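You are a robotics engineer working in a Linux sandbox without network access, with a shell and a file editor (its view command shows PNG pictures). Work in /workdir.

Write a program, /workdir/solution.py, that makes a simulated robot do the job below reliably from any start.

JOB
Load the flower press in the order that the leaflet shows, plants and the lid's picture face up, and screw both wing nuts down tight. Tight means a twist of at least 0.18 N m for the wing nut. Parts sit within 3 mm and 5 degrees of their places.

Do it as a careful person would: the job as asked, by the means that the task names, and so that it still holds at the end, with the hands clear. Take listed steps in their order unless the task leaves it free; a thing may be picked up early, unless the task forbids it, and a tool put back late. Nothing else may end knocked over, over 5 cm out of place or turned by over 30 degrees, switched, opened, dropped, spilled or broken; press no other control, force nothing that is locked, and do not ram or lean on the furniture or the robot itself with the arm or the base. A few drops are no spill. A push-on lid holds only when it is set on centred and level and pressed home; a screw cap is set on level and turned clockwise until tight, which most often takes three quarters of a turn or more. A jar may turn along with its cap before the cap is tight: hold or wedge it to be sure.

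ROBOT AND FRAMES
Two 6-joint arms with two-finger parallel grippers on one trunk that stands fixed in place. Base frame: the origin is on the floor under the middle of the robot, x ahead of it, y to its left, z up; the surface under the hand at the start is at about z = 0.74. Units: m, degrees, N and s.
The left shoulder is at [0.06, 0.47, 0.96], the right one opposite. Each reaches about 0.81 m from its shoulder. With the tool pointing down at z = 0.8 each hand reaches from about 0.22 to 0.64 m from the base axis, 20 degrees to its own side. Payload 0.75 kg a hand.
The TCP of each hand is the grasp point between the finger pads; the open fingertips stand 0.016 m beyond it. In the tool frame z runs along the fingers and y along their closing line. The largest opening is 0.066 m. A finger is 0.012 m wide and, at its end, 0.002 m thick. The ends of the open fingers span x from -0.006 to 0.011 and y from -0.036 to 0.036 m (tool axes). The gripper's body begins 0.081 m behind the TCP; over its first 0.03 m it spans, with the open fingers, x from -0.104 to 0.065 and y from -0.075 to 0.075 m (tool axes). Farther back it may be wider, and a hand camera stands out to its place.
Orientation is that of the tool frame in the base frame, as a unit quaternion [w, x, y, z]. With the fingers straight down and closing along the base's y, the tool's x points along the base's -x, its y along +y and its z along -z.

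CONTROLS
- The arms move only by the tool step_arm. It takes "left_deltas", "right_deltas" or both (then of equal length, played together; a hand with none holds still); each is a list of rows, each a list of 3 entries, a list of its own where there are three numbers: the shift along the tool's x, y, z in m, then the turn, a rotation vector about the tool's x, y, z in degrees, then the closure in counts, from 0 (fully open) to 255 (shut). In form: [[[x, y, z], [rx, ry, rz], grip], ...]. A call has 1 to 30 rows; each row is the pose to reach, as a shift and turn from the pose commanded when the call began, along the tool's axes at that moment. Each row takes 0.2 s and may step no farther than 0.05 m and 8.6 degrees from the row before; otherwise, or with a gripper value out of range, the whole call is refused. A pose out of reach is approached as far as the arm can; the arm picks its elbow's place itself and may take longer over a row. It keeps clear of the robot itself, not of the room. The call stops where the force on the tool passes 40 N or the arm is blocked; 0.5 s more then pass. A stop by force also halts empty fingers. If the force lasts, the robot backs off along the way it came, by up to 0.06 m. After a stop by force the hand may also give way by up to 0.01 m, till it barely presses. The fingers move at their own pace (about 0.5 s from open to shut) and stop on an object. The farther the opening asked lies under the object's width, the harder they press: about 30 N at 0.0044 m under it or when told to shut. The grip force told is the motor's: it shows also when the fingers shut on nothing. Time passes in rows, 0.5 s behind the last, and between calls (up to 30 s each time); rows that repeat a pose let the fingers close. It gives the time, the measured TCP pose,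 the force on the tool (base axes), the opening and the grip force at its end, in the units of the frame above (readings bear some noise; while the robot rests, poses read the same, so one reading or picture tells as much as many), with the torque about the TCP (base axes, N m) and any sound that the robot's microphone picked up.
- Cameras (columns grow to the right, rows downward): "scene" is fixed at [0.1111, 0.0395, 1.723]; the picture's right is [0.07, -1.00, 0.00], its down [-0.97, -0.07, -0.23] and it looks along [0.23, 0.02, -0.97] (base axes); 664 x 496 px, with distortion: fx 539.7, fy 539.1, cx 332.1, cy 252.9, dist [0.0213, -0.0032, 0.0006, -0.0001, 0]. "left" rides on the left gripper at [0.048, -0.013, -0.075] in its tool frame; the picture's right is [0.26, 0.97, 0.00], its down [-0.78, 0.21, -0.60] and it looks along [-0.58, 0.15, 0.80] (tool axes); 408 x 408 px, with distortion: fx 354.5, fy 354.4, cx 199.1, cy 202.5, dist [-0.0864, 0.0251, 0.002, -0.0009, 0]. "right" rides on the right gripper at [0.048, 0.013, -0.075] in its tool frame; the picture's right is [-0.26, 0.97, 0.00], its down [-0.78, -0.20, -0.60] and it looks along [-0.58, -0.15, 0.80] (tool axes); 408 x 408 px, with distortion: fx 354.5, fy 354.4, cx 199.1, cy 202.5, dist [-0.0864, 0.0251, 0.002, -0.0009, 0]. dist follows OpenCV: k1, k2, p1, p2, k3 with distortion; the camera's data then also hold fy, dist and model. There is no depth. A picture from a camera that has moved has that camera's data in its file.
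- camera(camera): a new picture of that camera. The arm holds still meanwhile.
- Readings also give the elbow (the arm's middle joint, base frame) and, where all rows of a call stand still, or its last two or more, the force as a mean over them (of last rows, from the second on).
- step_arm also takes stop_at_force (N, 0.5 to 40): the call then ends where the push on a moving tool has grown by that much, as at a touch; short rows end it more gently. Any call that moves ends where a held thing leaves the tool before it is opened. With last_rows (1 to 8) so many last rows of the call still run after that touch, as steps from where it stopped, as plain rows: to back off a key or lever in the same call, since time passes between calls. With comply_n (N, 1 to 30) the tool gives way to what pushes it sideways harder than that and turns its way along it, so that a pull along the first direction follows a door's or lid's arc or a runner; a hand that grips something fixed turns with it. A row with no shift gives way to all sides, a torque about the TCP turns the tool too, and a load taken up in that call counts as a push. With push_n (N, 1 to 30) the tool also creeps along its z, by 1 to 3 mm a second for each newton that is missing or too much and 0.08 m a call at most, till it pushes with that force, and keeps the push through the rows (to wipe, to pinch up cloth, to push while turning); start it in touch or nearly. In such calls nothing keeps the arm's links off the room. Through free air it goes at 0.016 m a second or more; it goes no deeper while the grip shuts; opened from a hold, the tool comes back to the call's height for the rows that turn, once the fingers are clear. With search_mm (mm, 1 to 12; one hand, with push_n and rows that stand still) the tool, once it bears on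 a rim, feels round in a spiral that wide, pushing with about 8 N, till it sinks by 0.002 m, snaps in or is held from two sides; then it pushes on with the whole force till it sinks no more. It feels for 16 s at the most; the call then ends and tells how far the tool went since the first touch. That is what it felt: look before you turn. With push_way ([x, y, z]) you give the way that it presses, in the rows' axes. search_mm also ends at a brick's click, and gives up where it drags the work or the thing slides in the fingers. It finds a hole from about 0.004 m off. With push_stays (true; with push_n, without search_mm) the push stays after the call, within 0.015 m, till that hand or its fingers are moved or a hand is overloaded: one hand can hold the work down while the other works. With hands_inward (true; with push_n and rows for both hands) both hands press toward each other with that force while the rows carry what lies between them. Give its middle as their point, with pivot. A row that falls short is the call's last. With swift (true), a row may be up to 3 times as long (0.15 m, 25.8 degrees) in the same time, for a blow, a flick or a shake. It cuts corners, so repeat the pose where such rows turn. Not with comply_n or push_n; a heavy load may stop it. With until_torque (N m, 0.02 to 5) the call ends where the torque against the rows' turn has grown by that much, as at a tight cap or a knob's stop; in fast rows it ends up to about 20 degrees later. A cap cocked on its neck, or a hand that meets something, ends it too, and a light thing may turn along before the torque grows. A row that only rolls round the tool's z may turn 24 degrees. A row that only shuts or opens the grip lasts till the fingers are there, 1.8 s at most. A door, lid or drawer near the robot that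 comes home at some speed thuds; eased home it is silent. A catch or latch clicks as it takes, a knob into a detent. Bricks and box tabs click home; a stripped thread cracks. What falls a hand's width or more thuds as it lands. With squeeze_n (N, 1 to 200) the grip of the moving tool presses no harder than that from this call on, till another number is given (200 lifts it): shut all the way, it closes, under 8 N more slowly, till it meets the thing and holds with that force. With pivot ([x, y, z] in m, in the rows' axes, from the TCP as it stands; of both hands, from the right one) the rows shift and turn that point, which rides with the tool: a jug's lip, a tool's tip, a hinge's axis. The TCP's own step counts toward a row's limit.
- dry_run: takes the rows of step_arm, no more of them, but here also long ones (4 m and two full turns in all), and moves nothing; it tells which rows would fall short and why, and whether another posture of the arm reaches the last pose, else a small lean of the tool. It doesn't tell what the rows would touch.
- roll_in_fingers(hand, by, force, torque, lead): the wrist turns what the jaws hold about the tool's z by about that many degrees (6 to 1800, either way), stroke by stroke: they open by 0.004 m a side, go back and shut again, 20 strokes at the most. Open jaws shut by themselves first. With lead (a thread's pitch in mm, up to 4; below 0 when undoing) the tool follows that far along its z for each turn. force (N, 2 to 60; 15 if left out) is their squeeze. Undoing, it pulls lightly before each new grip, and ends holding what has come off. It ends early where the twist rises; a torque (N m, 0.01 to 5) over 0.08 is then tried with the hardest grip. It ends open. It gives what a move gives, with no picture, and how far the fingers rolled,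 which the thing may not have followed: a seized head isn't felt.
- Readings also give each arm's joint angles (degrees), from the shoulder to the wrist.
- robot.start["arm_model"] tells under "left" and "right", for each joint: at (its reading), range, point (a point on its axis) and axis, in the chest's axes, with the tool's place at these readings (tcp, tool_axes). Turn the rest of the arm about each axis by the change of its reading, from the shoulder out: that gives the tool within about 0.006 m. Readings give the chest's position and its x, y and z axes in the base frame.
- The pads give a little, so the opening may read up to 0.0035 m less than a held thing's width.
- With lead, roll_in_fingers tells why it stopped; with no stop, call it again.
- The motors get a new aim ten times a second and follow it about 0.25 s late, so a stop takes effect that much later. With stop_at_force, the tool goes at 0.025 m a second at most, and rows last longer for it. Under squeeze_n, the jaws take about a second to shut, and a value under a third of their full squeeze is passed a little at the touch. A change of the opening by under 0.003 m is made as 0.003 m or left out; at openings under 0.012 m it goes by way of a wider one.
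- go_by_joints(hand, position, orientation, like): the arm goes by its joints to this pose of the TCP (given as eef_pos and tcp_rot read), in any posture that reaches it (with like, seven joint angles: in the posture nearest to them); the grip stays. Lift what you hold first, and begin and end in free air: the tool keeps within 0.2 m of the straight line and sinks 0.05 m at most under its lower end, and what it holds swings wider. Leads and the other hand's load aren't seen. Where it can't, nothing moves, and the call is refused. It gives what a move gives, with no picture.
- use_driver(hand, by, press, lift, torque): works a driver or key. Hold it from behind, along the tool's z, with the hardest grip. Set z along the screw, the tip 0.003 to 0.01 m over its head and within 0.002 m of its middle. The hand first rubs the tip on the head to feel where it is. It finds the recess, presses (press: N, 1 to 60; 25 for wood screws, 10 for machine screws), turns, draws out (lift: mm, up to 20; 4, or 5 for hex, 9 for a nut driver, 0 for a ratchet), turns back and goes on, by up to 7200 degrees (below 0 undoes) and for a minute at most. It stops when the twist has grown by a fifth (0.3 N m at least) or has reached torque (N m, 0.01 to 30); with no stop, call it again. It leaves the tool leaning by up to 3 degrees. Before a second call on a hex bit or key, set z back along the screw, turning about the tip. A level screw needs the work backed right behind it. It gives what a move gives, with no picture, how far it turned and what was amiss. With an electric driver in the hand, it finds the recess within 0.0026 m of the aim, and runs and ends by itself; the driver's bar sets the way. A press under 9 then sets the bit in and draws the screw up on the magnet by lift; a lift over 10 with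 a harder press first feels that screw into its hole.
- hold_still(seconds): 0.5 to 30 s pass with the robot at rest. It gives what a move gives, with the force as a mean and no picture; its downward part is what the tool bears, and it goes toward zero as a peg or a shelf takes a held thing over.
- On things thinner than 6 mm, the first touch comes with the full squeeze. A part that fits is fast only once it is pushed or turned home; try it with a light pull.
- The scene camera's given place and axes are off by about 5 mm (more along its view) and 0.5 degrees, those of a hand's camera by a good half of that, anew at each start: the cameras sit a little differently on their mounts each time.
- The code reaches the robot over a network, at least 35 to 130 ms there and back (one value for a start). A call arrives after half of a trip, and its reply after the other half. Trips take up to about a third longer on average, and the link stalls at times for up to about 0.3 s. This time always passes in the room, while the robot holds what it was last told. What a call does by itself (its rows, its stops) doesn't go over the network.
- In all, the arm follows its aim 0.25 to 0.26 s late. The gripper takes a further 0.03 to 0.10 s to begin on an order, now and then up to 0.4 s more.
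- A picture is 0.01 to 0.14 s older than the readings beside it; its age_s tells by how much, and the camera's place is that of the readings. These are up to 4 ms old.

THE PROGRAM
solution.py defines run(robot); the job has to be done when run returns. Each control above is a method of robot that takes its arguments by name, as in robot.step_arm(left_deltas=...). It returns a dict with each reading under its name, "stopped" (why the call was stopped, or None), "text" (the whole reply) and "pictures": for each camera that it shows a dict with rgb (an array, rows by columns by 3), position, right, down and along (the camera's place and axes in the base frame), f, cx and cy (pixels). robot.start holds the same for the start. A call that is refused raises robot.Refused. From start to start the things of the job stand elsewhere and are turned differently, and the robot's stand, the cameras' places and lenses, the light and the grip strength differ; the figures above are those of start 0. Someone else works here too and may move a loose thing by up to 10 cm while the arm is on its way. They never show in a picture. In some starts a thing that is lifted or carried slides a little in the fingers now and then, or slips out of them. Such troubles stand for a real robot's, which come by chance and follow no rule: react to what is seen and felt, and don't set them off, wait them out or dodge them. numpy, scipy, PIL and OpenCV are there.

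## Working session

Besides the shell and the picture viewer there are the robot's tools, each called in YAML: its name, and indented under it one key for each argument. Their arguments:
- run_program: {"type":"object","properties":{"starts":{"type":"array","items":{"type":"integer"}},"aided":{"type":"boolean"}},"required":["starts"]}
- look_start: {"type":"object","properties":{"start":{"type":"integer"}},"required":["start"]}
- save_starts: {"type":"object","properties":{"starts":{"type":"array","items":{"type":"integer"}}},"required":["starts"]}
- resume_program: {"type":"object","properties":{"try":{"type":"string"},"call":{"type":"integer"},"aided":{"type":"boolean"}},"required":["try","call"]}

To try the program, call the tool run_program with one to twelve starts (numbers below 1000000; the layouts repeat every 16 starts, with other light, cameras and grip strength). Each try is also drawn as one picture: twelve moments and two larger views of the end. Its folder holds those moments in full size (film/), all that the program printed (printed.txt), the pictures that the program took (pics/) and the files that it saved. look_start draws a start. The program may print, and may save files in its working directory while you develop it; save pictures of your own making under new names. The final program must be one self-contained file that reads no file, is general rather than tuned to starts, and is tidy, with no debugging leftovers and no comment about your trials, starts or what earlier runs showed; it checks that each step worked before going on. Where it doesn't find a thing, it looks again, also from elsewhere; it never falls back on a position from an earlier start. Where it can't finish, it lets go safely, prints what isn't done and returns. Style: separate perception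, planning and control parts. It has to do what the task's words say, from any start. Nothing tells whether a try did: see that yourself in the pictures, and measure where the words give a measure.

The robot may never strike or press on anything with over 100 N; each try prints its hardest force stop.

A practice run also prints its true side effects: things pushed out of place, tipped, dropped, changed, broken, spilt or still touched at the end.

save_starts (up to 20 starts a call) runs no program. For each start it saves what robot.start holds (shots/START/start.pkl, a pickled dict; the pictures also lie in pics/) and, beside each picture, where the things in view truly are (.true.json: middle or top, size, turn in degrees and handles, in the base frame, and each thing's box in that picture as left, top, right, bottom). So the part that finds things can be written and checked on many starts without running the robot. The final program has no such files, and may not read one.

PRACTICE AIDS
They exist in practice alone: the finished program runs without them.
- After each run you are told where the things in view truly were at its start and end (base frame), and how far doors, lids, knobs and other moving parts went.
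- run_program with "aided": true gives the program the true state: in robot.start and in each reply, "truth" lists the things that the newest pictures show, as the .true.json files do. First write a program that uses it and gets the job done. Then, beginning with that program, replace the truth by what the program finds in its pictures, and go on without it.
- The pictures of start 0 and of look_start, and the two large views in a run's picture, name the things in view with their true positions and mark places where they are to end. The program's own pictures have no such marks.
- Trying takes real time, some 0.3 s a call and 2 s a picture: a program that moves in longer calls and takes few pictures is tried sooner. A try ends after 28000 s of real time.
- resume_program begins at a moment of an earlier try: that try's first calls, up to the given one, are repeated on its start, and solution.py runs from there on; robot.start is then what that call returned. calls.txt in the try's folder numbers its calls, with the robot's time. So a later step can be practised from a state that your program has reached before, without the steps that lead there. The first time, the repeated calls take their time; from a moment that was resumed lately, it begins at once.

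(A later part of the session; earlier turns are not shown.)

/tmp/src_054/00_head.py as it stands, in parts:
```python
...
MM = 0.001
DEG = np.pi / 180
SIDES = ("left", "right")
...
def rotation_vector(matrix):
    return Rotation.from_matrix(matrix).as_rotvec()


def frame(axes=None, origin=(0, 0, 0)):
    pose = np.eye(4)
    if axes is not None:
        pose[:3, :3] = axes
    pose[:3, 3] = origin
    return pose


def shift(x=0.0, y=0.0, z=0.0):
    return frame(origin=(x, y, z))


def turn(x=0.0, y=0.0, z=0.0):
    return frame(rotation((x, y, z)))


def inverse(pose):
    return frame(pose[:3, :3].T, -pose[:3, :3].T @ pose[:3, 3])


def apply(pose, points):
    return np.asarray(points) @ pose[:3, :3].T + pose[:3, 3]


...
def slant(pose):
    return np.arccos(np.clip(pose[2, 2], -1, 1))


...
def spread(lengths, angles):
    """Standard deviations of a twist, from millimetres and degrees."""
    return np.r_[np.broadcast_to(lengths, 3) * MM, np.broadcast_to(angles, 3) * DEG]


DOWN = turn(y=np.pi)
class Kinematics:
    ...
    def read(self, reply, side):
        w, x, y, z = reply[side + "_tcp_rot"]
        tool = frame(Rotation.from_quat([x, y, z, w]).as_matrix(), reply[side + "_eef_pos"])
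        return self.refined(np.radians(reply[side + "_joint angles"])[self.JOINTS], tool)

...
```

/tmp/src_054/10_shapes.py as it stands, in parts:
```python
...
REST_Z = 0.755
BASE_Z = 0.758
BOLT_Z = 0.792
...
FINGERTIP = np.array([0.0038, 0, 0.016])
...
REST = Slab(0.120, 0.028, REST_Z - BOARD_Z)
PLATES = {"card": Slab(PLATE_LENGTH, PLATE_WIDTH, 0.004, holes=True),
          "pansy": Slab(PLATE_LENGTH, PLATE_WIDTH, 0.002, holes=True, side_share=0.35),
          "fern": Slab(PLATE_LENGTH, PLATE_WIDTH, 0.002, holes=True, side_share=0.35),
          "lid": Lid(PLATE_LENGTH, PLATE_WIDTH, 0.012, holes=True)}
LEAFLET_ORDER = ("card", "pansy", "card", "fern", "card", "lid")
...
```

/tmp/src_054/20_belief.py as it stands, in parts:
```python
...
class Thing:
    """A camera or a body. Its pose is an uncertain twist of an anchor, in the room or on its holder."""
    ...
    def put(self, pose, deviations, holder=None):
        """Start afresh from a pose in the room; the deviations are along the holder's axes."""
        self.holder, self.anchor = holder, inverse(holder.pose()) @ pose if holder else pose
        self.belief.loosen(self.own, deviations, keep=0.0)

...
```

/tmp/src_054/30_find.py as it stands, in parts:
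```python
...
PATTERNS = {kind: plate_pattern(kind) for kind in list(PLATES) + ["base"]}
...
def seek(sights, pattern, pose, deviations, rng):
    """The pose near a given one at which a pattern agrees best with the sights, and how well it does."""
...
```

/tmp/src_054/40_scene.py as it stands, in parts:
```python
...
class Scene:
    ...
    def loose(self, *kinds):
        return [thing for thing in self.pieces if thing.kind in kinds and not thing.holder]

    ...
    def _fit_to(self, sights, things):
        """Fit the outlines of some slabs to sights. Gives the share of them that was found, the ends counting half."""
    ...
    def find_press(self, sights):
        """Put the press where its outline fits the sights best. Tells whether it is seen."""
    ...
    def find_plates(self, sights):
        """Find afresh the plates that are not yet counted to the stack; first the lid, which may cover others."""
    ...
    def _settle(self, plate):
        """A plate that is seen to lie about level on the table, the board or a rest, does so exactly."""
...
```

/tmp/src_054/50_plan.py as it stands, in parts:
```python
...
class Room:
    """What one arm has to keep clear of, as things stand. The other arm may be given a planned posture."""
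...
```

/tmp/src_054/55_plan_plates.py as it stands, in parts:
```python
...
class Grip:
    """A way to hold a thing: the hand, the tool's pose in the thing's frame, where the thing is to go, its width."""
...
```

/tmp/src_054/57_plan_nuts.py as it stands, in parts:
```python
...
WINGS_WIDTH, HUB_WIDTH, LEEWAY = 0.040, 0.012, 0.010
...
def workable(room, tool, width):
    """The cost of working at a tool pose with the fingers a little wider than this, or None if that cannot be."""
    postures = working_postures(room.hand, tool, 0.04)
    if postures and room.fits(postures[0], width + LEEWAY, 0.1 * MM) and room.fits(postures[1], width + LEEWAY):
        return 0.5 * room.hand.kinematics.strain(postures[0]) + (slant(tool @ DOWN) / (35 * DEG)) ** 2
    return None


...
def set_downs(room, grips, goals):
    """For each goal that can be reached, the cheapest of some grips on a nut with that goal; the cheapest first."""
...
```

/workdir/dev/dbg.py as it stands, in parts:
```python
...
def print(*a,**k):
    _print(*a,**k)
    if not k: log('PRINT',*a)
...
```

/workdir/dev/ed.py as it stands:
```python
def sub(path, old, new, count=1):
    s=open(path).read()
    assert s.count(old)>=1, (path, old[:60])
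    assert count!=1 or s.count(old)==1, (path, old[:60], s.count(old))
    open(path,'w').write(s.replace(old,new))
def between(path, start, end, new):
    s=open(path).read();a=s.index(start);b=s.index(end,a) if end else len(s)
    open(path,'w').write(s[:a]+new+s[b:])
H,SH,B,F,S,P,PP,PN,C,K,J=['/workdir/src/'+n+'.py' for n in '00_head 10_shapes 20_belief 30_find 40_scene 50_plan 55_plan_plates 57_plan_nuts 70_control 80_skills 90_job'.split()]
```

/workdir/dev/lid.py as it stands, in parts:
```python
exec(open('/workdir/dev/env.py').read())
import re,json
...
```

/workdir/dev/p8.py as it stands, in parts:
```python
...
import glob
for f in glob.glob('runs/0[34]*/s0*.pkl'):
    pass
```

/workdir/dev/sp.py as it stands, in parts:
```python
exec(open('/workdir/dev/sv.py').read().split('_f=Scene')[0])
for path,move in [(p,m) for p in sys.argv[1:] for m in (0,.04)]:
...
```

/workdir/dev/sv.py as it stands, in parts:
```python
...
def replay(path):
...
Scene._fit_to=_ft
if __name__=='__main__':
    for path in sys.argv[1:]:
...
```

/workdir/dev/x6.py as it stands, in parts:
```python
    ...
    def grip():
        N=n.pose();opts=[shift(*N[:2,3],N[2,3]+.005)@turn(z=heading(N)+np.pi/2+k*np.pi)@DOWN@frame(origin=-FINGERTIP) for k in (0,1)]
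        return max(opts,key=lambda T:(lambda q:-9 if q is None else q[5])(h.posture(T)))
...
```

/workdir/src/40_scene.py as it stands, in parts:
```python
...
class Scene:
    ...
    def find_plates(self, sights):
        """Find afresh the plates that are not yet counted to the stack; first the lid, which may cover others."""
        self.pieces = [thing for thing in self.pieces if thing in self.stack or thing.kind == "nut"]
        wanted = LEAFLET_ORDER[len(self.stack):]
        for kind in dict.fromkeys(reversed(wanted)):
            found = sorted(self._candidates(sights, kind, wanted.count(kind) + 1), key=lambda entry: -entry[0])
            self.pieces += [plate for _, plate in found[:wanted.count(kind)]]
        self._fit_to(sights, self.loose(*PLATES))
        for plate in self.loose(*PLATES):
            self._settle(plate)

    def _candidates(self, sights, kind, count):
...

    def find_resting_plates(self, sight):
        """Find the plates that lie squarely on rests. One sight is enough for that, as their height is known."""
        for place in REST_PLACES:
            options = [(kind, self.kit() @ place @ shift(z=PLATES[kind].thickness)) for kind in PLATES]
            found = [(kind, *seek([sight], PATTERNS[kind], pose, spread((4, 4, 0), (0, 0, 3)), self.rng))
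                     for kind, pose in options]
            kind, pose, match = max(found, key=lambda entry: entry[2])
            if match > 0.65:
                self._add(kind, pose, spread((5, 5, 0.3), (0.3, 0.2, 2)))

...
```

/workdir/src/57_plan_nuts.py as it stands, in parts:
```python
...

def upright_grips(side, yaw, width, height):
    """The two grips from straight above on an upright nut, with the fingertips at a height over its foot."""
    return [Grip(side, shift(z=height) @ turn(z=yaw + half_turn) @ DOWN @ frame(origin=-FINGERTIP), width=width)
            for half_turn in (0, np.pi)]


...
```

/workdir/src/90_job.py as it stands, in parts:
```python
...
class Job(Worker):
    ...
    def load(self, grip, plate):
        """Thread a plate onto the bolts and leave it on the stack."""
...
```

View /workdir/view/m.png

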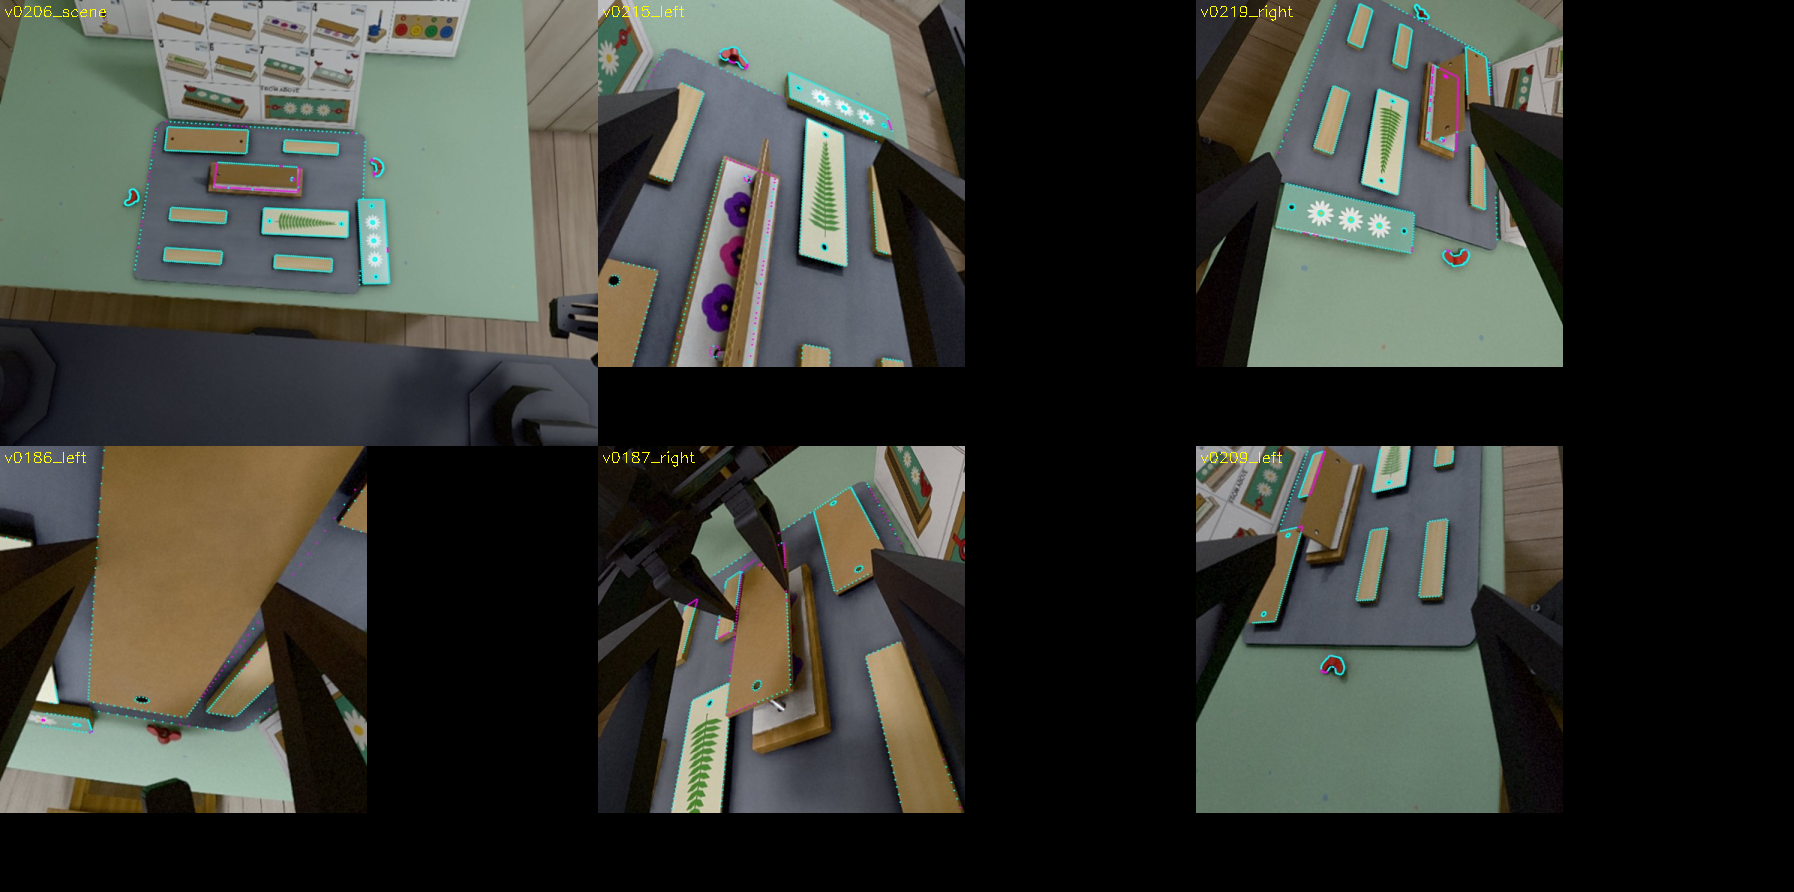

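```bash
cd /workdir/runs; for d in 04[0-9]_* 05[0-9]_*; do if grep -q "Not done" $d/printed.txt 2>/dev/null; then echo "$d: $(grep 'Trying' $d/printed.txt | cut -c18-80 | uniq -c | tail -3 | tr -s ' ' | tr '\n' ';')"; fi; done; ls -d 04[0-9]_* 05[0-9]_* | cut -c1-3 | uniq -c | tr '\n' ' '; echo; grep -c "held thing left" 04[5-9]_*/printed.txt 05*/printed.txt | awk -F: '{s+=$2} END {print s " slips"}'; cat ../src/55_plan_plates.py
```

```text
040_start17:  1 the left arm was stopped in row 3 (left hand): the held thing l; 1 the base is not where it was; 5 the press is not to be seen;
040_start18:  1 the right arm was stopped in row 24 (right hand): the held thin; 1 the right arm cannot reach; 5 the press is not to be seen;
040_start20:  5 the lid is not where it was; 6 the card is out of reach;
047_start100:  1 the left arm was stopped in row 24 (left hand): the held thing ; 5 a nut is not where it was;
047_start104:  1 a wing nut binds before it is down; 1 the left arm was stopped in row 8 (left hand): the force on the; 4 the press is not to be seen;
047_start109:  1 the left arm was stopped in row 5 (left hand): the force on the; 1 the left arm was stopped in row 4 (left hand): the force on the; 3 the left arm was stopped in row 5 (left hand): the force on the;
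047_start111:  1 no free way for the right arm; 6 a wing nut is out of reach;
047_start96:  3 the left arm fell short of a pose; 1 the left arm was stopped in row 22 (left hand): the arm was blo; 5 the press is not to be seen;
047_start97:  1 the left arm was stopped in row 16 (left hand): the held thing ; 1 the left arm was stopped in row 24 (left hand): the arm was blo; 5 the press is not to be seen;
047_start98:  1 the lid is not where it was; 1 the base is not where it was; 5 the press is not to be seen;
048_start120:  1 the fern is not where it was; 1 the right arm was stopped in row 24 (right hand): the held thin; 6 the lid is not to be seen;
050_start134:  4 the nut is not where it was; 1 the left hand does not hold what it should; 1 the nut is not where it was;
054_start173:  1 the right arm was stopped in row 6 (right hand): the held thing; 1 the left arm was stopped in row 3 (left hand): the held thing l; 5 the press is not to be seen;
      4 040       1 041       1 042       1 043       1 044       1 045      12 047      12 048       1 049      12 050       1 051       1 052      12 053      12 054 
38 slips


# ======================================================================================================
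# Planning II: which plate to move, where to, and how to hold it
# ======================================================================================================

UNLOADABLE = 50.0  # the cost of a place from which no hand can load a plate


class Grip:
    """A way to hold a thing: the hand, the tool's pose in the thing's frame, where the thing is to go, its width."""

    def __init__(self, side, tool, goal=None, width=PLATE_WIDTH, cost=0.0):
        self.side, self.tool, self.goal, self.width, self.cost = side, tool, goal, width, cost


@functools.lru_cache(None)
def plate_grips(shape, care):
    """Tool poses across a plate's width, each with its cost, the cheapest first.

    A lean, a place off the middle or a cant across the plate gives reach, and costs the more, the more care the
    plate needs at its goal. The depth is that of the higher fingertip.
    """
    thick, grips = shape.thickness > 0.008, []
    depths = [(0.010, 0), (0.007, 1), (0.004, 4)] if thick else [
        (shape.thickness + extra, cost) for extra, cost in ((0.004, 0), (0.002, 1.5), (-0.0002, 5))]
    for lean, offset, cant, half_turn, (depth, cost) in itertools.product(
            range(-56, 57, 8), range(-75, 76, 15), (0, -6, 6), (0, np.pi), depths):
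        height = 0.0058 * abs(np.sin(lean * DEG)) - PLATE_WIDTH / 2 * abs(np.sin(cant * DEG)) - depth
        tip = shift(offset * MM, 0, height) @ turn(x=cant * DEG) @ turn(y=lean * DEG) @ turn(z=half_turn) @ DOWN
        cost += care * ((lean / 28) ** 2 + (offset / (22 if thick else 45)) ** 2 + 3 * abs(cant))
        grips.append((cost, tip @ frame(origin=-FINGERTIP)))
    return sorted(grips, key=lambda grip: grip[0])


def working_postures(hand, tool, height=0.05):
    """The postures at a pose and above it, or None if one of them is out of reach."""
    low = hand.posture(tool, margin=0.6)
    high = None if low is None else hand.posture(raised(tool, height), margin=0.0)
    return None if high is None else (low, high)


def plan_carry(scene, plate, goals, start=None, ignore=(), care=1.0):
    """The best grip with which one hand takes a plate to one of the goals, or None. Each goal comes with a cost."""
    best, least, start = None, np.inf, plate.pose() if start is None else start
    rooms = [Room(scene, side, ignore=[plate, *ignore], other_arm=False) for side in SIDES]
    for (cost, tool), room in itertools.product(plate_grips(plate.shape, care), rooms):
        if not goals or cost + min(extra for extra, _ in goals) > least:
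            break
        picking, strain = working_postures(room.hand, start @ tool), room.hand.kinematics.strain
        on_surface = plate.kind != "lid" and apply(tool, FINGERTIP)[2] > -plate.shape.thickness
        placings = [(working_postures(room.hand, raised(goal @ tool, 0.004)), goal, cost + extra)
                    for extra, goal in goals if picking and cost + extra < least]
        placings = [(total + 0.5 * strain(picking[0]) + (0.5 + care) * strain(placing[0]), placing[0], goal)
                    for placing, goal, total in placings if placing]
        placings = sorted((entry for entry in placings if entry[0] < least), key=lambda entry: entry[0])
        if placings and room.fits(picking[0], OPEN_GAP, -0.7 * MM if on_surface else MM) \
                and room.fits(picking[1], OPEN_GAP):
            for total, q, goal in placings:
                if total < least and room.fits(q, OPEN_GAP, 0):
                    best, least = Grip(room.side, tool, goal, cost=total), total
    return best


def plan_load(scene, plate, start=None):
    """The grip that takes a plate onto the stack. Blotters keep their direction; cards and the lid have none."""
    seat = scene.base.pose() @ shift(z=scene.stack_height() + plate.shape.thickness)
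    return plan_carry(scene, plate, [(0, seat)] + [(0, seat @ turn(z=np.pi))] * (plate.kind in ("card", "lid")), start)


def intruders(scene, shape, pose, margin=0.0):
    """The loose things that stand over the top face of a slab or a margin around it, the highest first."""
    found = []
    for thing in scene.loose("nut", *PLATES):
        points = apply(inverse(pose) @ thing.pose(), thing.shape.rim)
        over = np.all(np.abs(points[:, :2]) < np.array([shape.length, shape.width]) / 2 + margin, 1)
        if np.any(points[over, 2] > MM):
            found.append(thing)
    return sorted(found, key=lambda thing: -thing.pose()[2, 3])


def on_rest(scene, plate):
    """Whether a plate lies squarely on one of the rests."""
    offs = [inverse(scene.kit() @ place) @ plate.pose() for place in REST_PLACES]
    return any(np.abs(off[:2, 3]).max() < 0.012 and abs(off[0, 0]) > np.cos(8 * DEG)
               and abs(off[2, 3] - plate.shape.thickness) < 1.5 * MM for off in offs)


def lay_bys(scene, plate):
    """Free level poses in which a plate can wait, each with its cost.

    They lie on a rest or across two; the lid, which is thick enough to be taken from there, may lie on the table.
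    """
    places = [(0, place) for place in REST_PLACES] + [(0.5, shift(0, *place[1:3, 3])) for place in REST_PLACES[:3]]
    places += [(1.5, shift(x, y, TABLE_Z - BASE_Z) @ turn(z=np.pi / 2))
               for x in (-0.29, 0.29) for y in (-0.11, -0.03) if plate.kind == "lid"]
    all_seen = len(scene.loose(*PLATES)) + len(scene.stack) == len(LEAFLET_ORDER)
    for cost, place in places:
        spot = scene.kit() @ place
        there = np.linalg.norm((spot - plate.pose())[:2, 3]) < 0.01 and slant(plate.pose()) < DEG
        press = apply(inverse(spot) @ scene.base.pose(), BASE.rim)
        taken = set(intruders(scene, plate.shape, raised(spot, -0.012), 0.008)) - ({plate} if all_seen else set())
        if not (there or taken or np.all(np.abs(press[:, :2]) < (0.095, 0.042), 1).any()):
            yield cost + 10 * exposure(scene, spot[:3, 3]), spot @ shift(z=plate.shape.thickness)


def plan_put_aside(scene, plate):
    """The grip that takes a plate to a lay-by, or None. Its cost includes that of loading the plate from there."""
    goals = []
    for (cost, pose), half_turn in itertools.product(lay_bys(scene, plate), (0, np.pi)):
        onward = plan_load(scene, plate, pose @ turn(z=half_turn))
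        goals.append((cost + (onward.cost if onward else UNLOADABLE), pose @ turn(z=half_turn)))
    return plan_carry(scene, plate, goals, care=0.4)
```

```bash
cd /workdir; cat src/50_plan.py; sed -n 1,135p src/10_shapes.py
```

```text
# ======================================================================================================
# Planning I: room to move, ways through it and places to look from
# ======================================================================================================

TRUNK_SKIN = skin(TRUNK)


def exposure(scene, point):
    """How far a point lies out toward the table's near edge, over which a thing that slips could be lost."""
    return max(-0.13 - apply(inverse(scene.kit()), point)[1], 0)


class Room:
    """What one arm has to keep clear of, as things stand. The other arm may be given a planned posture."""

    def __init__(self, scene, side, ignore=(), other_q=None, other_arm=True):
        self.scene, self.side, self.hand, self.ignore = scene, side, scene.hands[side], ignore
        self.load = [(solid, thing.local()) for thing in scene.held(side) for solid in thing.shape.solids]
        other = scene.hands[OTHER[side]]
        self.other = other.parts(other_q) if other_arm else []
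        self.other += [(solid, other.pose(other_q) @ thing.local())
                       for thing in scene.held(OTHER[side]) for solid in thing.shape.solids if other_arm]
        self.other_skin = skin(self.other) if other_arm else np.array([[0, 0, 9.0]])
        things = [thing for thing in scene.fixtures + scene.pieces if not thing.carried() and thing not in ignore]
        self.points = [np.array([[0, 0, 9.0]])]
        self.points += [apply(thing.pose(), thing.shape.rim) for thing in things if thing.kind != "board"]
        self.solids = [part for thing in things for part in thing.parts()]
        self.slabs = scene.slabs(ignore)
        self.leaflet = [(LEAFLET, scene.kit())] if scene.board else []
        if scene.base in things:
            self.points.append(skin([(bolt, scene.base.pose()) for bolt in BOLTS]))
        self.points = np.vstack(self.points)

    def near_work(self, parts):
        """The gap between some parts and the table with what lies on it."""
        corners = np.vstack([apply(pose, solid.corners) for solid, pose in parts])
        return min(corners[:, 2].min() - TABLE_Z, clearance(self.solids, corners), clearance(parts, self.points))

    def fits(self, q, gap, fingers=MM):
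        """Whether the hand can work at a posture: the fingers close to things, all else well clear."""
        parts = self.hand.parts(q, gap)
        return (self.near_trunk(q) > 0 and self.near_work(parts[:2]) > fingers and self.near_work(parts[2:]) > 0.006
                and self.over_floor(parts[:2]) > fingers and self.near_rest(parts) > 0)

    def over_floor(self, parts):
        """How high some parts stand over the slabs that lie under them."""
        corners = np.vstack([apply(pose, solid.corners) for solid, pose in parts])
        return (corners[:, 2] - floor(self.slabs, corners)).min()

    def near_trunk(self, q):
        """The room that is left between the gripper and the robot's own trunk, as the robot reckons it."""
        parts = gripper_parts(self.hand.kinematics.forward(q), OPEN_GAP)
        return min(clearance(TRUNK, skin(parts)), clearance(parts, TRUNK_SKIN)) - 0.008

    def near_rest(self, parts):
        """The room that is left beyond a safe distance from the leaflet and the other arm."""
        points = skin(parts)
        gap = min(clearance(parts, self.other_skin), clearance(self.other, points)) - 0.02
        return min(gap, clearance(self.leaflet, points) - 0.005)

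    def gap(self, q):
        tool = self.hand.pose(q)
        parts = self.hand.parts(q) + [(solid, tool @ pose) for solid, pose in self.load]
        return min(self.near_work(parts), self.near_rest(parts), self.near_trunk(q))

    def straight(self, start, end):
        """The least gap on the way between two postures, along which all joints turn evenly."""
        count = int(np.abs(end - start).max() / (4 * DEG)) + 3
        return min(self.gap(q) for q in between(start, end, np.linspace(0, 1, count)[1:]))

    def detour(self, q, size):
        """A posture with the tool drawn up and back by about this much, at random; a load stays over the table."""
        tool, rng = self.hand.pose(q), self.scene.rng
        spot, inward = tool[:3, 3], unit((self.hand.kinematics.shoulder - tool[:3, 3]) * [1, 1, 0])
        away = size * (UP * rng.uniform(0.4, 1) + inward * rng.uniform(0.1, 1) + rng.normal(0, 0.2, 3))
        if self.load:
            away += max(exposure(self.scene, spot + away) - exposure(self.scene, spot), 0) * self.scene.kit()[:3, 1]
        return self.hand.posture(frame(origin=away) @ tool)

    def route(self, goal):
        """Postures to pass on the way to a goal, the goal included, or None. A wide way is tried first."""
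        start = self.hand.q
        at_ends, direct = min(self.gap(start), self.gap(goal)), self.straight(start, goal)
        for attempt in range(60):
            margin = min(0.020 - 0.0002 * attempt, at_ends - MM)
            if direct > margin:
                return [goal]
            way = [start] + [self.detour(q, 0.05 + 0.004 * attempt) for q in (start, goal)] + [goal]
            if all(q is not None for q in way) and all(self.straight(a, b) > margin for a, b in zip(way, way[1:])):
                return way[1:]
        return None


def camera_poses(target, distances, elevations):
    """Poses of an upright or rolled camera that looks at a target."""
    for distance, elevation, azimuth, roll in itertools.product(distances, elevations, range(-160, 161, 20),
                                                                (0, -45, 45)):
        yield (frame(origin=target) @ turn(z=azimuth * DEG) @ turn(y=(90 + elevation) * DEG)
               @ turn(z=(roll - 90) * DEG) @ shift(z=-distance))


def way_to_view(room, points, distances, elevations, liking=None):
    """The route to a posture from which the hand's camera sees as many of the points as it can, or None."""
    hand, mount = room.hand, room.scene.cameras[room.side].local()
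    options = []
    for camera in camera_poses(points.mean(0), distances, elevations):
        tool = camera @ inverse(mount)
        q = hand.posture(tool, margin=1.0)
        if q is not None:
            local = apply(inverse(camera), points)
            seen = np.all(np.abs(local[:, :2]) < 0.54 * local[:, 2:], 1)
            seen &= ~hidden(room.other + gripper_parts(tool, hand.gap)[:2], camera[:3, 3], points, 3 * MM)
            cost = np.linalg.norm(camera[:3, 3] - points.mean(0)) + 0.03 * np.linalg.norm(q - hand.q)
            options.append((seen.mean() - cost + (liking(camera) if liking else 0), q))
    roomy = (q for _, q in sorted(options, key=lambda option: -option[0]) if room.gap(q) > 0.018)
    return next(filter(None, map(room.route, itertools.islice(roomy, 8))), None)


def survey_views(scene, side, scatter):
    """What a hand looks at in a survey, from what distances and elevations: its own half, the other, the middle."""
    own = -1 if side == "left" else 1
    views = [((0.13 * own, -0.05), (0.17, 0.17), (0.40, 0.45), (55, 65, 75)),
             ((-0.10 * own, -0.06), (0.15, 0.16), (0.40, 0.46, 0.52), (45, 55, 65)),
             ((0, -0.01), (0.11, 0.10), (0.28, 0.33), (50, 62))]
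    for middle, size, distances, elevations in views:
        points = grid((-1, 1), (-1, 1), 0.5).reshape(-1, 3) * [*size, 0]
        yield apply(scene.kit() @ shift(*scene.rng.normal(middle, scatter)), points), distances, elevations


def watching_view(thing, pose):
    """What the other hand looks at while a thing is put on the bolts, and from what distances and elevations."""
    if thing.kind == "nut":
        return pose[:3, 3] + np.r_[ring(0.02, 8, 0.03), ring(0.02, 8)], (0.2, 0.25, 0.3, 0.36, 0.42), (25, 35, 45)
    base = shift(*pose[:2, 3], BASE_Z) @ turn(z=heading(pose))
    return np.r_[apply(pose, thing.shape.points), apply(base, BASE.points)], (0.24, 0.29, 0.34, 0.4), (35, 45, 58)


def parking_posture(scene, side):
    """A posture away from the work, in which the arm hides least of it from the scene camera."""
    hand, sign = scene.hands[side], 1 if side == "left" else -1
    middle = scene.board.pose()[:2, 3] if scene.board else WORK_MIDDLE
    work = grid((-0.2, 0.2), (-0.3, 0.3), 0.05, BOARD_Z).reshape(-1, 3) + [*middle, 0]
    tools = [shift(0.22, 0.47 * sign, 1.0) @ DOWN, shift(0.05, 0.22 * sign, 1.0) @ turn(z=-sign * np.pi / 2) @ DOWN]
    postures = [hand.kinematics.posture(tool) for tool in tools]
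    hides = [hidden(hand.parts(q), scene.cameras["scene"].anchor[:3, 3], work).mean() for q in postures]
    return postures[int(hides[1] < hides[0] - 0.04)]


# ======================================================================================================
# Shapes of the things and of the robot
# ======================================================================================================

WORK_MIDDLE = np.array([0.45, 0.1])
TABLE_Z = 0.740
BOARD_Z = 0.746
REST_Z = 0.755
BASE_Z = 0.758
BOLT_Z = 0.792
HOLES = np.array([[-0.076, 0, 0], [0.076, 0, 0]])
HOLE_RADIUS = 0.0037
PLATE_LENGTH, PLATE_WIDTH = 0.180, 0.056
OPEN_GAP = 0.0661
FINGERTIP = np.array([0.0038, 0, 0.016])


class Solid:
    """A convex body, given by its corners."""

    def __init__(self, corners):
        self.corners = np.array(corners, float)
        faces = np.unique(ConvexHull(self.corners).equations.round(5), axis=0)
        self.normals, self.offsets = faces[:, :3], faces[:, 3]
        start, end = np.transpose(list(itertools.combinations(self.corners, 2)), (1, 0, 2))
        long = np.linalg.norm(end - start, axis=1) > 0.04
        self.skin = np.vstack([self.corners] + [(start + share * (end - start))[long] for share in (0.25, 0.5, 0.75)])

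    def distance(self, points):
        return (points @ self.normals.T + self.offsets).max(-1)

    def hides(self, eye, points, margin):
        rate = (points - eye) @ self.normals.T
        meets = (margin - self.normals @ eye - self.offsets) / np.where(rate == 0, 1e-12, rate)
        enters, leaves = np.where(rate < 0, meets, 0).max(1), np.where(rate >= 0, meets, 1).min(1)
        return (enters > 0) & (enters < leaves)


def box(x, y, z):
    return Solid(list(itertools.product(x, y, z)))


def ring(radius, count, z=0.0):
    angles = np.arange(count) * 2 * np.pi / count
    return np.c_[radius * np.cos(angles), radius * np.sin(angles), np.full(count, z)]


def between(start, end, fractions):
    return np.asarray(start) + np.outer(fractions, np.subtract(end, start))


class Slab:
    """A flat oblong. Its origin is the middle of its top face, with x along its length."""

    SWELL = 0.1  # by so many pixels its edges are seen too far out

    def __init__(self, length, width, thickness, holes=False, corner=0.003, side_share=0.0):
        self.length, self.width, self.thickness, self.side_share = length, width, thickness, side_share
        self.solids = [box((-length / 2, length / 2), (-width / 2, width / 2), (-thickness, 0))]
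        points, normals = [], []
        for normal, out, run in zip(ring(1, 4), [length / 2, width / 2] * 2, [width / 2, length / 2] * 2):
            steps = np.linspace(corner - run, run - corner, int(2 * run / max(0.004, corner / 2)))
            points.append(out * normal + np.outer(steps, np.cross(UP, normal)))
            normals.append(np.tile(normal, (len(steps), 1)))
        for hole in HOLES if holes else ():
            points.append(hole + ring(HOLE_RADIUS, 12))
            normals.append(-ring(1, 12))
        self.edge = np.concatenate([np.full(len(p), i) for i, p in enumerate(points)])
        self.points, self.normals = np.vstack(points), np.vstack(normals)
        self.border = (self.points - min(0.004, width / 8) * self.normals)[self.edge < 4]
        self.rim = np.vstack([self.points[self.edge < 4][::2], self.solids[0].corners])

    def outline(self, eye, reach):
        """Points, tangents and edge numbers of the top face, with the face on the tangents' left.

        A thin side face moves the edge that is seen down by side_share of it; with None, such edges are left
        out. So are holes, while the search for edges reaches farther (reach, as an angle) than their radius.
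        """
        points = self.points.copy()
        facing = ((eye - points) * self.normals).sum(1) > 0
        keep = (self.edge < 4) | (reach * np.linalg.norm(eye - points, axis=1) < 0.8 * HOLE_RADIUS)
        if self.side_share is None:
            keep &= ~facing
        else:
            points[facing, 2] -= self.side_share * self.thickness
        return points[keep], np.cross(UP, self.normals[keep]), self.edge[keep]

    @staticmethod
    def contrast(profiles, inside, edge):
        """Edge strength: how fast the colour leaves that of the face, the first departure counting most."""
        away = np.linalg.norm(profiles - inside, axis=2)
        change = np.linalg.norm(profiles[:, 2:] - profiles[:, :-2], axis=2)
        before = np.pad(away, ((0, 0), (3, 0)), "edge")[:, :change.shape[1]]
        return change, (away[:, 2:] > away[:, :-2]) / (1 + (before / (20 + 0.2 * np.linalg.norm(inside))) ** 2)


class Block(Slab):
    """A wooden slab that is told from the dark board by its whole silhouette, whatever lies on it."""

    SWELL = -0.5

    def __init__(self, length, width, thickness):
        super().__init__(length, width, thickness, side_share=1.0)

    @staticmethod
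    def contrast(profiles, inside, edge):
        """Edge strength: the last fall of the colour's warmth."""
        level = profiles[..., 0] - profiles[..., 2]
        beyond = np.pad(level, ((0, 0), (0, 4)), "edge")[:, 6:] - level.min(1, keepdims=True)
        return level[:, :-2] - level[:, 2:], 1 / (1 + (beyond / 12) ** 2)


class Lid(Slab):
    """A glossy slab. Glare can wipe out its rim, so the yellow middles of its daisies count to its outline."""

    DAISIES = np.vstack([ring(0.0035, 14) + [x, 0, 0] for x in (-0.0396, 0, 0.0396)])

    def outline(self, eye, reach):
        daisies = self.DAISIES, np.tile(np.cross(UP, ring(1, 14)), (3, 1)), np.repeat([6, 7, 8], 14)
        keep = reach * np.linalg.norm(eye - self.DAISIES, axis=1) < 0.005
        return [np.concatenate([rim, more[keep]]) for rim, more in zip(super().outline(eye, reach), daisies)]

    @staticmethod
    def contrast(profiles, inside, edge):
        """Edge strength: as for any slab at the rim, and the fall of yellowness at the daisies."""
        strength, liking = Slab.contrast(profiles, inside, edge)
        daisy, level = edge[:, None] > 5, profiles[..., :2].min(2) - profiles[..., 2]
        yellow = level.max(1, keepdims=True) > 35
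        return np.where(daisy, level[:, :-2] - level[:, 2:], strength), np.where(daisy, yellow, liking)


class Fingers:
    """The edges of the open fingers that a hand's own camera sees, in the tool frame."""
```

```bash
cd /workdir/runs; cat > /tmp/tl.py <<'E'
import pickle,glob
last=None
for f in sorted(glob.glob('0[345]*/survey*_views.pkl')):
    try: V=pickle.load(open(f,'rb'))
    except Exception as e: continue
    T={}
    for v in V:
        for t in v['truth'] or []: T[(t['name'],tuple(round(x,2) for x in t['centre']))]=t
    b=[t for t in T.values() if t['name']=='flower press base']
    out=[]
    for t in T.values():
        if t['name'] in('corrugated card','pansy blotter','fern blotter','flower press lid') and (t['tilt']>14 or (t['centre'][2]>0.785)):
            d=[round((t['centre'][i]-b[0]['centre'][i])*1000) for i in (0,1)] if b else '?'
            out.append('%s d%s z%d tilt%d yaw%d'%(t['name'].split()[0 if 'blotter' in t['name'] else -1],d,t['centre'][2]*1000,t['tilt'],t['yaw']-(b[0]['yaw'] if b else 0)))
    key=(f.split('/')[0],out)
    if out and key!=last: print(f[:-10],out)
    last=key
E
python3 /tmp/tl.py
```

```text
033_start2/survey0413 ['lid d[45, -20] z783 tilt21 yaw30']
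040_start18/survey1055 ['lid d[-1, -1] z789 tilt7 yaw0']
040_start20/survey0134 ['pansy d[-168, -114] z761 tilt30 yaw0']
040_start20/survey0180 ['pansy d[-165, -113] z758 tilt24 yaw-1']
040_start20/survey0228 ['pansy d[-165, -108] z759 tilt26 yaw-2']
040_start20/survey0273 ['pansy d[-165, -108] z760 tilt29 yaw-3']
047_start104/survey1201 ['lid d[-2, -1] z786 tilt7 yaw181']
047_start98/survey0498 ['lid d[0, 1] z788 tilt0 yaw0']
048_start120/survey0176 ['fern d[-93, -111] z775 tilt17 yaw0']
048_start120/survey0219 ['lid d[-324, -78] z35 tilt93 yaw182']
048_start120/survey0327 ['lid d[-321, -76] z35 tilt93 yaw179']
048_start120/survey0356 ['lid d[-320, -76] z35 tilt93 yaw178']
048_start120/survey0410 ['lid d[-317, -76] z35 tilt92 yaw177']
054_start173/survey0201 ['card d[-3, -1] z790 tilt62 yaw0']
```

```bash
cd /workdir; grep -n "def scattered" -A12 src/*.py | cut -c1-150; grep -n "def twists_from" -A8 src/*.py | cut -c1-150;  grep -n "^REST\|^BASE\b\|^PLATES\|^BOARD\b\|^REST_PLACES\|^BOARD_PLACE" -A2 src/10_shapes.py | cut -c1-160; export OMP_NUM_THREADS=1; cat > /tmp/ln.py <<'E'
exec(open('/workdir/dev/sv.py').read().split("if __name__")[0])
for path in sys.argv[1:]:
    sc,sights,T=replay(path)
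    sc.find_press(sights);sc.find_plates(sights)
    kind=LEAFLET_ORDER[len(sc.stack)];shape=PLATES[kind]
    for tilt in (55,-55):
      for rep in range(3):
        t0=time.time()
        start=sc.base.pose()@shift(z=BOLT_Z-BASE_Z)@turn(x=tilt*DEG)@shift(z=shape.thickness)
        pose,match=seek(sights,PATTERNS[kind],start,spread((6,8,8),(12,4,4)),sc.rng)
        plate=Thing(sc.belief,pose,spread(3,3),shape=shape,kind=kind)
        share=sc._fit_to(sights,[plate]);loc=inverse(sc.base.pose())@plate.pose()
        print(tilt,'match %.2f share %.2f'%(match,share),(inverse(sc.base.pose())@pose)[:3,3]/MM,'%.0f'%(slant(pose)/DEG),'->',loc[:3,3]/MM,rotation_vector(loc[:3,:3])/DEG,'%.1fs'%(time.time()-t0))
E
python3 /tmp/ln.py runs/054_start173/survey0201.pkl runs/054_start173/survey0259.pkl runs/054_start173/survey0084.pkl
```

```text
src/20_belief.py:331:def scattered(poses, factor, rng):
src/20_belief.py-332-    twists = rng.normal(size=(len(poses), 6)) @ factor.T
src/20_belief.py-333-    poses = poses.copy()
src/20_belief.py-334-    poses[:, :3, :3] = Rotation.from_rotvec(twists[:, 3:]).as_matrix() @ poses[:, :3, :3]
src/20_belief.py-335-    poses[:, :3, 3] += twists[:, :3]
src/20_belief.py-336-    return poses
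src/20_belief.py-337-
src/20_belief.py-338-
src/20_belief.py-339-def edge_field(view, blur):
src/20_belief.py-340-    """For each pixel the direction of its colour edge, as a double-angle vector of at most unit length."""
src/20_belief.py-341-    smooth = cv2.GaussianBlur(np.sqrt(view.image), (0, 0), 0.8)
src/20_belief.py-342-    dx, dy = (cv2.Sobel(smooth, cv2.CV_32F, *order) / 8 for order in ((1, 0), (0, 1)))
src/20_belief.py-343-    xx, yy, xy = (dx * dx).sum(2), (dy * dy).sum(2), (dx * dy).sum(2)
src/00_head.py:83:def twists_from(pose, poses):
src/00_head.py-84-    return np.c_[poses[:, :3, 3] - pose[:3, 3], Rotation.from_matrix(poses[:, :3, :3] @ pose[:3, :3].T).as_rotvec()]
src/00_head.py-85-
src/00_head.py-86-
src/00_head.py-87-def raised(pose, height):
src/00_head.py-88-    return shift(z=height) @ pose
src/00_head.py-89-
src/00_head.py-90-
src/00_head.py-91-def heading(pose):
10:REST_Z = 0.755
11-BASE_Z = 0.758
12-BOLT_Z = 0.792
--
218:BOARD = Slab(0.4692, 0.3594, BOARD_Z - TABLE_Z, corner=0.02, side_share=None)
219:BASE = Block(0.200, 0.064, BASE_Z - BOARD_Z)
220:REST = Slab(0.120, 0.028, REST_Z - BOARD_Z)
221:PLATES = {"card": Slab(PLATE_LENGTH, PLATE_WIDTH, 0.004, holes=True),
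222-          "pansy": Slab(PLATE_LENGTH, PLATE_WIDTH, 0.002, holes=True, side_share=0.35),
223-          "fern": Slab(PLATE_LENGTH, PLATE_WIDTH, 0.002, holes=True, side_share=0.35),
--
228:BOARD_PLACE = shift(0, -0.050, BOARD_Z - BASE_Z)
229:REST_PLACES = [shift(x, y, REST_Z - BASE_Z) for x in (-0.115, 0.115) for y in (-0.175, -0.087, 0.085)]
230-BOLTS = [Solid(hole + np.r_[ring(0.0025, 6), ring(0.0025, 6, BOLT_Z - BASE_Z)]) for hole in HOLES]
231-LEAFLET = Solid([(x, y, z + TABLE_Z - BASE_Z) for x in (-0.21, 0.21)
55 match 0.26 share 0.75 [ 1.06 -6.54 34.32] 56 -> [-1.82 -6.22 31.82] [57.84 -0.17 -0.19] 0.6s
55 match 0.27 share 0.75 [ 0.25 -6.73 33.92] 55 -> [-1.79 -6.22 31.81] [57.88 -0.18 -0.19] 0.6s
55 match 0.26 share 0.75 [ 0.5  -6.38 34.02] 55 -> [-1.87 -6.22 31.81] [57.88 -0.2  -0.19] 0.6s
-55 match 0.21 share 0.30 [-0.9   6.53 54.43] 65 -> [-1.38  6.52 57.58] [-66.65   0.32   0.53] 0.6s
-55 match 0.22 share 0.19 [ 0.43  5.44 55.17] 54 -> [-1.89  3.33 55.65] [-58.05   1.31   0.84] 0.6s
-55 match 0.21 share 0.29 [-1.26  5.89 55.38] 64 -> [-1.62  6.43 57.9 ] [-66.42   0.37   0.48] 0.6s
55 match 0.26 share 0.80 [ 1.01 -5.87 32.41] 56 -> [-1.57 -6.38 32.45] [58.89 -0.18 -0.21] 0.6s
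55 match 0.26 share 0.80 [ 0.7  -6.07 32.92] 56 -> [-1.61 -6.39 32.47] [58.95 -0.2  -0.21] 0.6s
55 match 0.26 share 0.79 [ 1.07 -5.82 32.35] 55 -> [-1.56 -6.34 32.42] [58.74 -0.2  -0.21] 0.6s
-55 match 0.26 share 0.10 [-1.13  3.98 58.08] 51 -> [-1.78 -0.7  58.34] [-52.23   1.09   0.64] 0.6s
-55 match 0.26 share 0.13 [-0.58  7.86 53.17] 56 -> [-2.    6.51 51.4 ] [-60.17   0.3   -0.22] 0.6s
-55 match 0.26 share 0.21 [-1.88  5.42 56.15] 58 -> [-1.18  4.33 58.56] [-60.52   1.05   0.62] 0.6s
55 match -0.02 share 0.15 [-5.47 -9.31 12.61] 54 -> [-4.77 -8.14 13.94] [53.38  2.3  -1.27] 0.6s
55 match -0.02 share 0.17 [ -5.88 -10.48  11.05] 55 -> [-6.53 -9.19 10.59] [56.08 -3.01  2.52] 0.6s
55 match -0.02 share 0.29 [ 5.61 -7.67  9.99] 56 -> [ 11.03 -10.26   7.09] [55.71 -3.91 -1.09] 0.6s
-55 match -0.01 share 0.20 [-1.61  1.71 23.82] 55 -> [-0.67  3.58 22.44] [-55.09   0.43   0.15] 0.6s
-55 match -0.01 share 0.18 [-1.37  2.72 22.22] 55 -> [-1.55  4.06 22.53] [-53.38   2.56   2.74] 0.5s
-55 match -0.01 share 0.18 [-1.98  2.65 21.95] 56 -> [-1.55  3.99 22.45] [-53.27   2.47   2.73] 0.6s
```

```bash
cd /workdir; cat > /tmp/e.py <<'E'
exec(open('dev/ed.py').read())
sub(S,'''        self._fit_to(sights, self.loose(*PLATES))
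        for plate in self.loose(*PLATES):
            self._settle(plate)
''','''        if len(self.loose(wanted[0])) < wanted.count(wanted[0]):
            self._find_leaning(sights, wanted[0])
        self._fit_to(sights, self.loose(*PLATES))
        for plate in self.loose(*PLATES):
            self._settle(plate)
''')
sub(S,'''    def find_resting_plates(self, sight):
''','''    def _find_leaning(self, sights, kind):
        """Find a plate that has fallen beside the bolts and leans on them. It is shaded there, so its edges decide."""
        shape, plates = PLATES[kind], []
        for tilt in (-70, -55, -40, 40, 55, 70):
            guess = self.base.pose() @ shift(z=BOLT_Z - BASE_Z) @ turn(x=tilt * DEG) @ shift(z=shape.thickness)
            pose = seek(sights, PATTERNS[kind], guess, spread(6, 6), self.rng)[0]
            plates.append(Thing(self.belief, pose, spread(3, 3), shape=shape, kind=kind))
        shares = [self._fit_to(sights, [plate]) for plate in plates]
        if max(shares) > 0.6:
            self.pieces.append(plates[np.argmax(shares)])

    def find_resting_plates(self, sight):
''')
sub(PN,'''def upright_grips(side, yaw, width, height):
''','''def plan_pinch(scene, plate):
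    """The grip on the upper edge of a leaning plate that lays it over the edge of a rest, to tip onto it; or None."""
    pose, thickness, up = plate.pose(), plate.shape.thickness, np.sign(plate.pose()[2, 1])
    hinge, best = shift(0, -up * REST.width / 2, -thickness), []
    goals = [(cost + tilt / 10, place @ turn(z=half_turn) @ hinge @ turn(x=up * tilt * DEG) @ inverse(hinge))
             for cost, place in lay_bys(scene, plate) for half_turn in (0, np.pi) for tilt in (30, 37, 44)
             if place[2, 3] > REST_Z]
    tools = [shift(x * MM, up * 0.020, -thickness / 2) @ turn(z=lean * DEG) @ turn(x=up * np.pi / 2)
             @ turn(z=half_turn) @ frame(origin=-FINGERTIP)
             for x in range(-60, 61, 20) for lean in range(-60, 61, 10) for half_turn in (0, np.pi)]
    for room in (Room(scene, side, ignore=[plate], other_arm=False) for side in SIDES):
        costs = [workable(room, pose @ tool, HUB_WIDTH) for tool in tools]
        grips = [Grip(room.side, tool, None, thickness, cost + (apply(tool, FINGERTIP)[0] / 0.04) ** 2)
                 for tool, cost in zip(tools, costs) if cost is not None]
        best += itertools.islice(set_downs(room, grips, goals), 1)
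    return min(best, key=lambda grip: grip.cost, default=None)


def upright_grips(side, yaw, width, height):
''')
E
python3 /tmp/e.py; export OMP_NUM_THREADS=1; python3 /tmp/sv2.py runs/054_start173/survey0201.pkl runs/054_start173/survey0231.pkl runs/054_start173/survey0286.pkl | cut -c1-400
cat > /tmp/pf.py <<'E'
exec(open('/workdir/dev/env.py').read())
def desc(g,p):
    if not g: return 'NONE'
    return '%s c%.1f x%.0f lean%.0f -> %s t%.0f lean%.0f'%(g.side[0],g.cost,apply(g.tool,FINGERTIP)[0]/MM,slant(p@g.tool@DOWN)/DEG,(g.goal[:2,3]/MM).round(),slant(g.goal)/DEG,slant(g.goal@g.tool@DOWN)/DEG)
for run in sorted(glob.glob('/workdir/runs/054_start*'))+sorted(glob.glob('/workdir/runs/050_start13[6-9]'))+sorted(glob.glob('/workdir/runs/048_start12[0-3]')):
    for f in sorted(glob.glob(run+'/s0*.pkl')):
        sc,*_=load(f)
        if len(sc.stack)==2 and sc.loose('card'): break
    p=sc.loose('card')[0];out=[]
    t0=time.time()
    for tilt in (60,-60):
        p.put(sc.base.pose()@shift(z=BOLT_Z-BASE_Z)@turn(x=tilt*DEG)@shift(0,-np.sign(tilt)*.004,.006),spread(1,1))
        out.append(desc(plan_pinch(sc,p),p.pose()))
    print(run[-12:],int(run.split('start')[1])%16,(sc.base.pose()[:2,3]/MM).round(),' | '.join(out),'%.0fs'%(time.time()-t0),flush=True)
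E
python3 /tmp/pf.py
```

```text
/054_start173/survey0201 False True stack 2 base lid card fern **card[ 1  1 -1] y0 t58/62** nut nut [('lid', array([ 392., -210.,  756.]), 6), ('card', array([593., 165., 759.]), 0), ('fern', array([421., -65., 757.]), 0), ('card', array([506.,  49., 790.]), 58)]
/054_start173/survey0231 False True stack 2 base lid card fern **card[ 2  1 -1] y-0 t58/62** nut nut [('lid', array([ 392., -210.,  756.]), 6), ('card', array([593., 165., 759.]), 0), ('fern', array([421., -65., 757.]), 0), ('card', array([506.,  49., 790.]), 58)]
/054_start173/survey0286 False True stack 2 base lid card fern **card[ 1  1 -1] y0 t59/62** nut nut [('lid', array([ 392., -210.,  756.]), 6), ('card', array([593., 165., 759.]), 0), ('fern', array([421., -65., 757.]), 0), ('card', array([506.,  49., 790.]), 59)]
054_start172 12 [511.  77.] l c10.5 x-20 lean48 -> [325. -37.] t44 lean58 | l c7.0 x0 lean30 -> [595. 196.] t37 lean53 2s
054_start173 13 [512.  47.] l c10.7 x-40 lean48 -> [416. 164.] t37 lean63 | l c7.0 x0 lean30 -> [425. 164.] t30 lean60 1s
054_start174 14 [472. 205.] l c7.2 x0 lean31 -> [375. 322.] t30 lean61 | l c7.0 x0 lean30 -> [375. 322.] t30 lean60 1s
054_start175 15 [562. 221.] l c11.5 x-40 lean48 -> [386. 337.] t37 lean63 | l c7.0 x0 lean30 -> [648. 109.] t37 lean53 1s
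054_start176 0 [457.  99.] l c8.1 x-20 lean36 -> [546. 217.] t37 lean56 | l c6.9 x0 lean30 -> [546. 217.] t37 lean53 2s
054_start177 1 [514. 156.] l c8.9 x-20 lean41 -> [417. 273.] t37 lean59 | l c7.0 x0 lean30 -> [599. 273.] t37 lean53 1s
054_start178 2 [507.  51.] l c10.4 x-20 lean48 -> [410. 168.] t44 lean58 | l c7.0 x0 lean30 -> [421. 168.] t30 lean60 1s
054_start179 3 [454.  93.] l c8.2 x-20 lean35 -> [357. 209.] t37 lean56 | l c6.9 x0 lean30 -> [539. 210.] t30 lean60 2s
054_start180 4 [560.  52.] NONE | l c7.7 x0 lean31 -> [388. 168.] t37 lean54 1s
054_start181 5 [468. 153.] l c7.6 x-20 lean31 -> [371. 272.] t30 lean61 | l c7.0 x0 lean30 -> [381. 272.] t37 lean53 1s
054_start182 6 [511. 210.] l c8.5 x-20 lean36 -> [414. 327.] t37 lean56 | l c7.0 x0 lean31 -> [423. 327.] t30 lean61 2s
054_start183 7 [508.  99.] l c10.4 x0 lean48 -> [334. 214.] t44 lean58 | l c7.2 x0 lean31 -> [594. -14.] t37 lean54 1s
050_start136 8 [501. 108.] l c9.0 x-20 lean41 -> [403. 227.] t37 lean59 | l c6.9 x0 lean30 -> [412. 227.] t30 lean60 1s
048_start120 8 [515. 113.] l c9.0 x-20 lean41 -> [419. 231.] t37 lean59 | l c6.9 x0 lean30 -> [428. 231.] t30 lean60 1s
048_start121 9 [511.  61.] l c10.3 x-20 lean48 -> [416. 178.] t37 lean63 | l c7.0 x0 lean30 -> [425. 178.] t30 lean60 1s
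048_start122 10 [461.  93.] l c8.0 x-20 lean35 -> [366. 212.] t37 lean56 | l c6.9 x0 lean30 -> [367. 212.] t30 lean60 2s
048_start123 11 [503.  47.] l c10.7 x-20 lean48 -> [406. 164.] t44 lean58 | l c7.0 x0 lean30 -> [417. 164.] t30 lean60 2s
```

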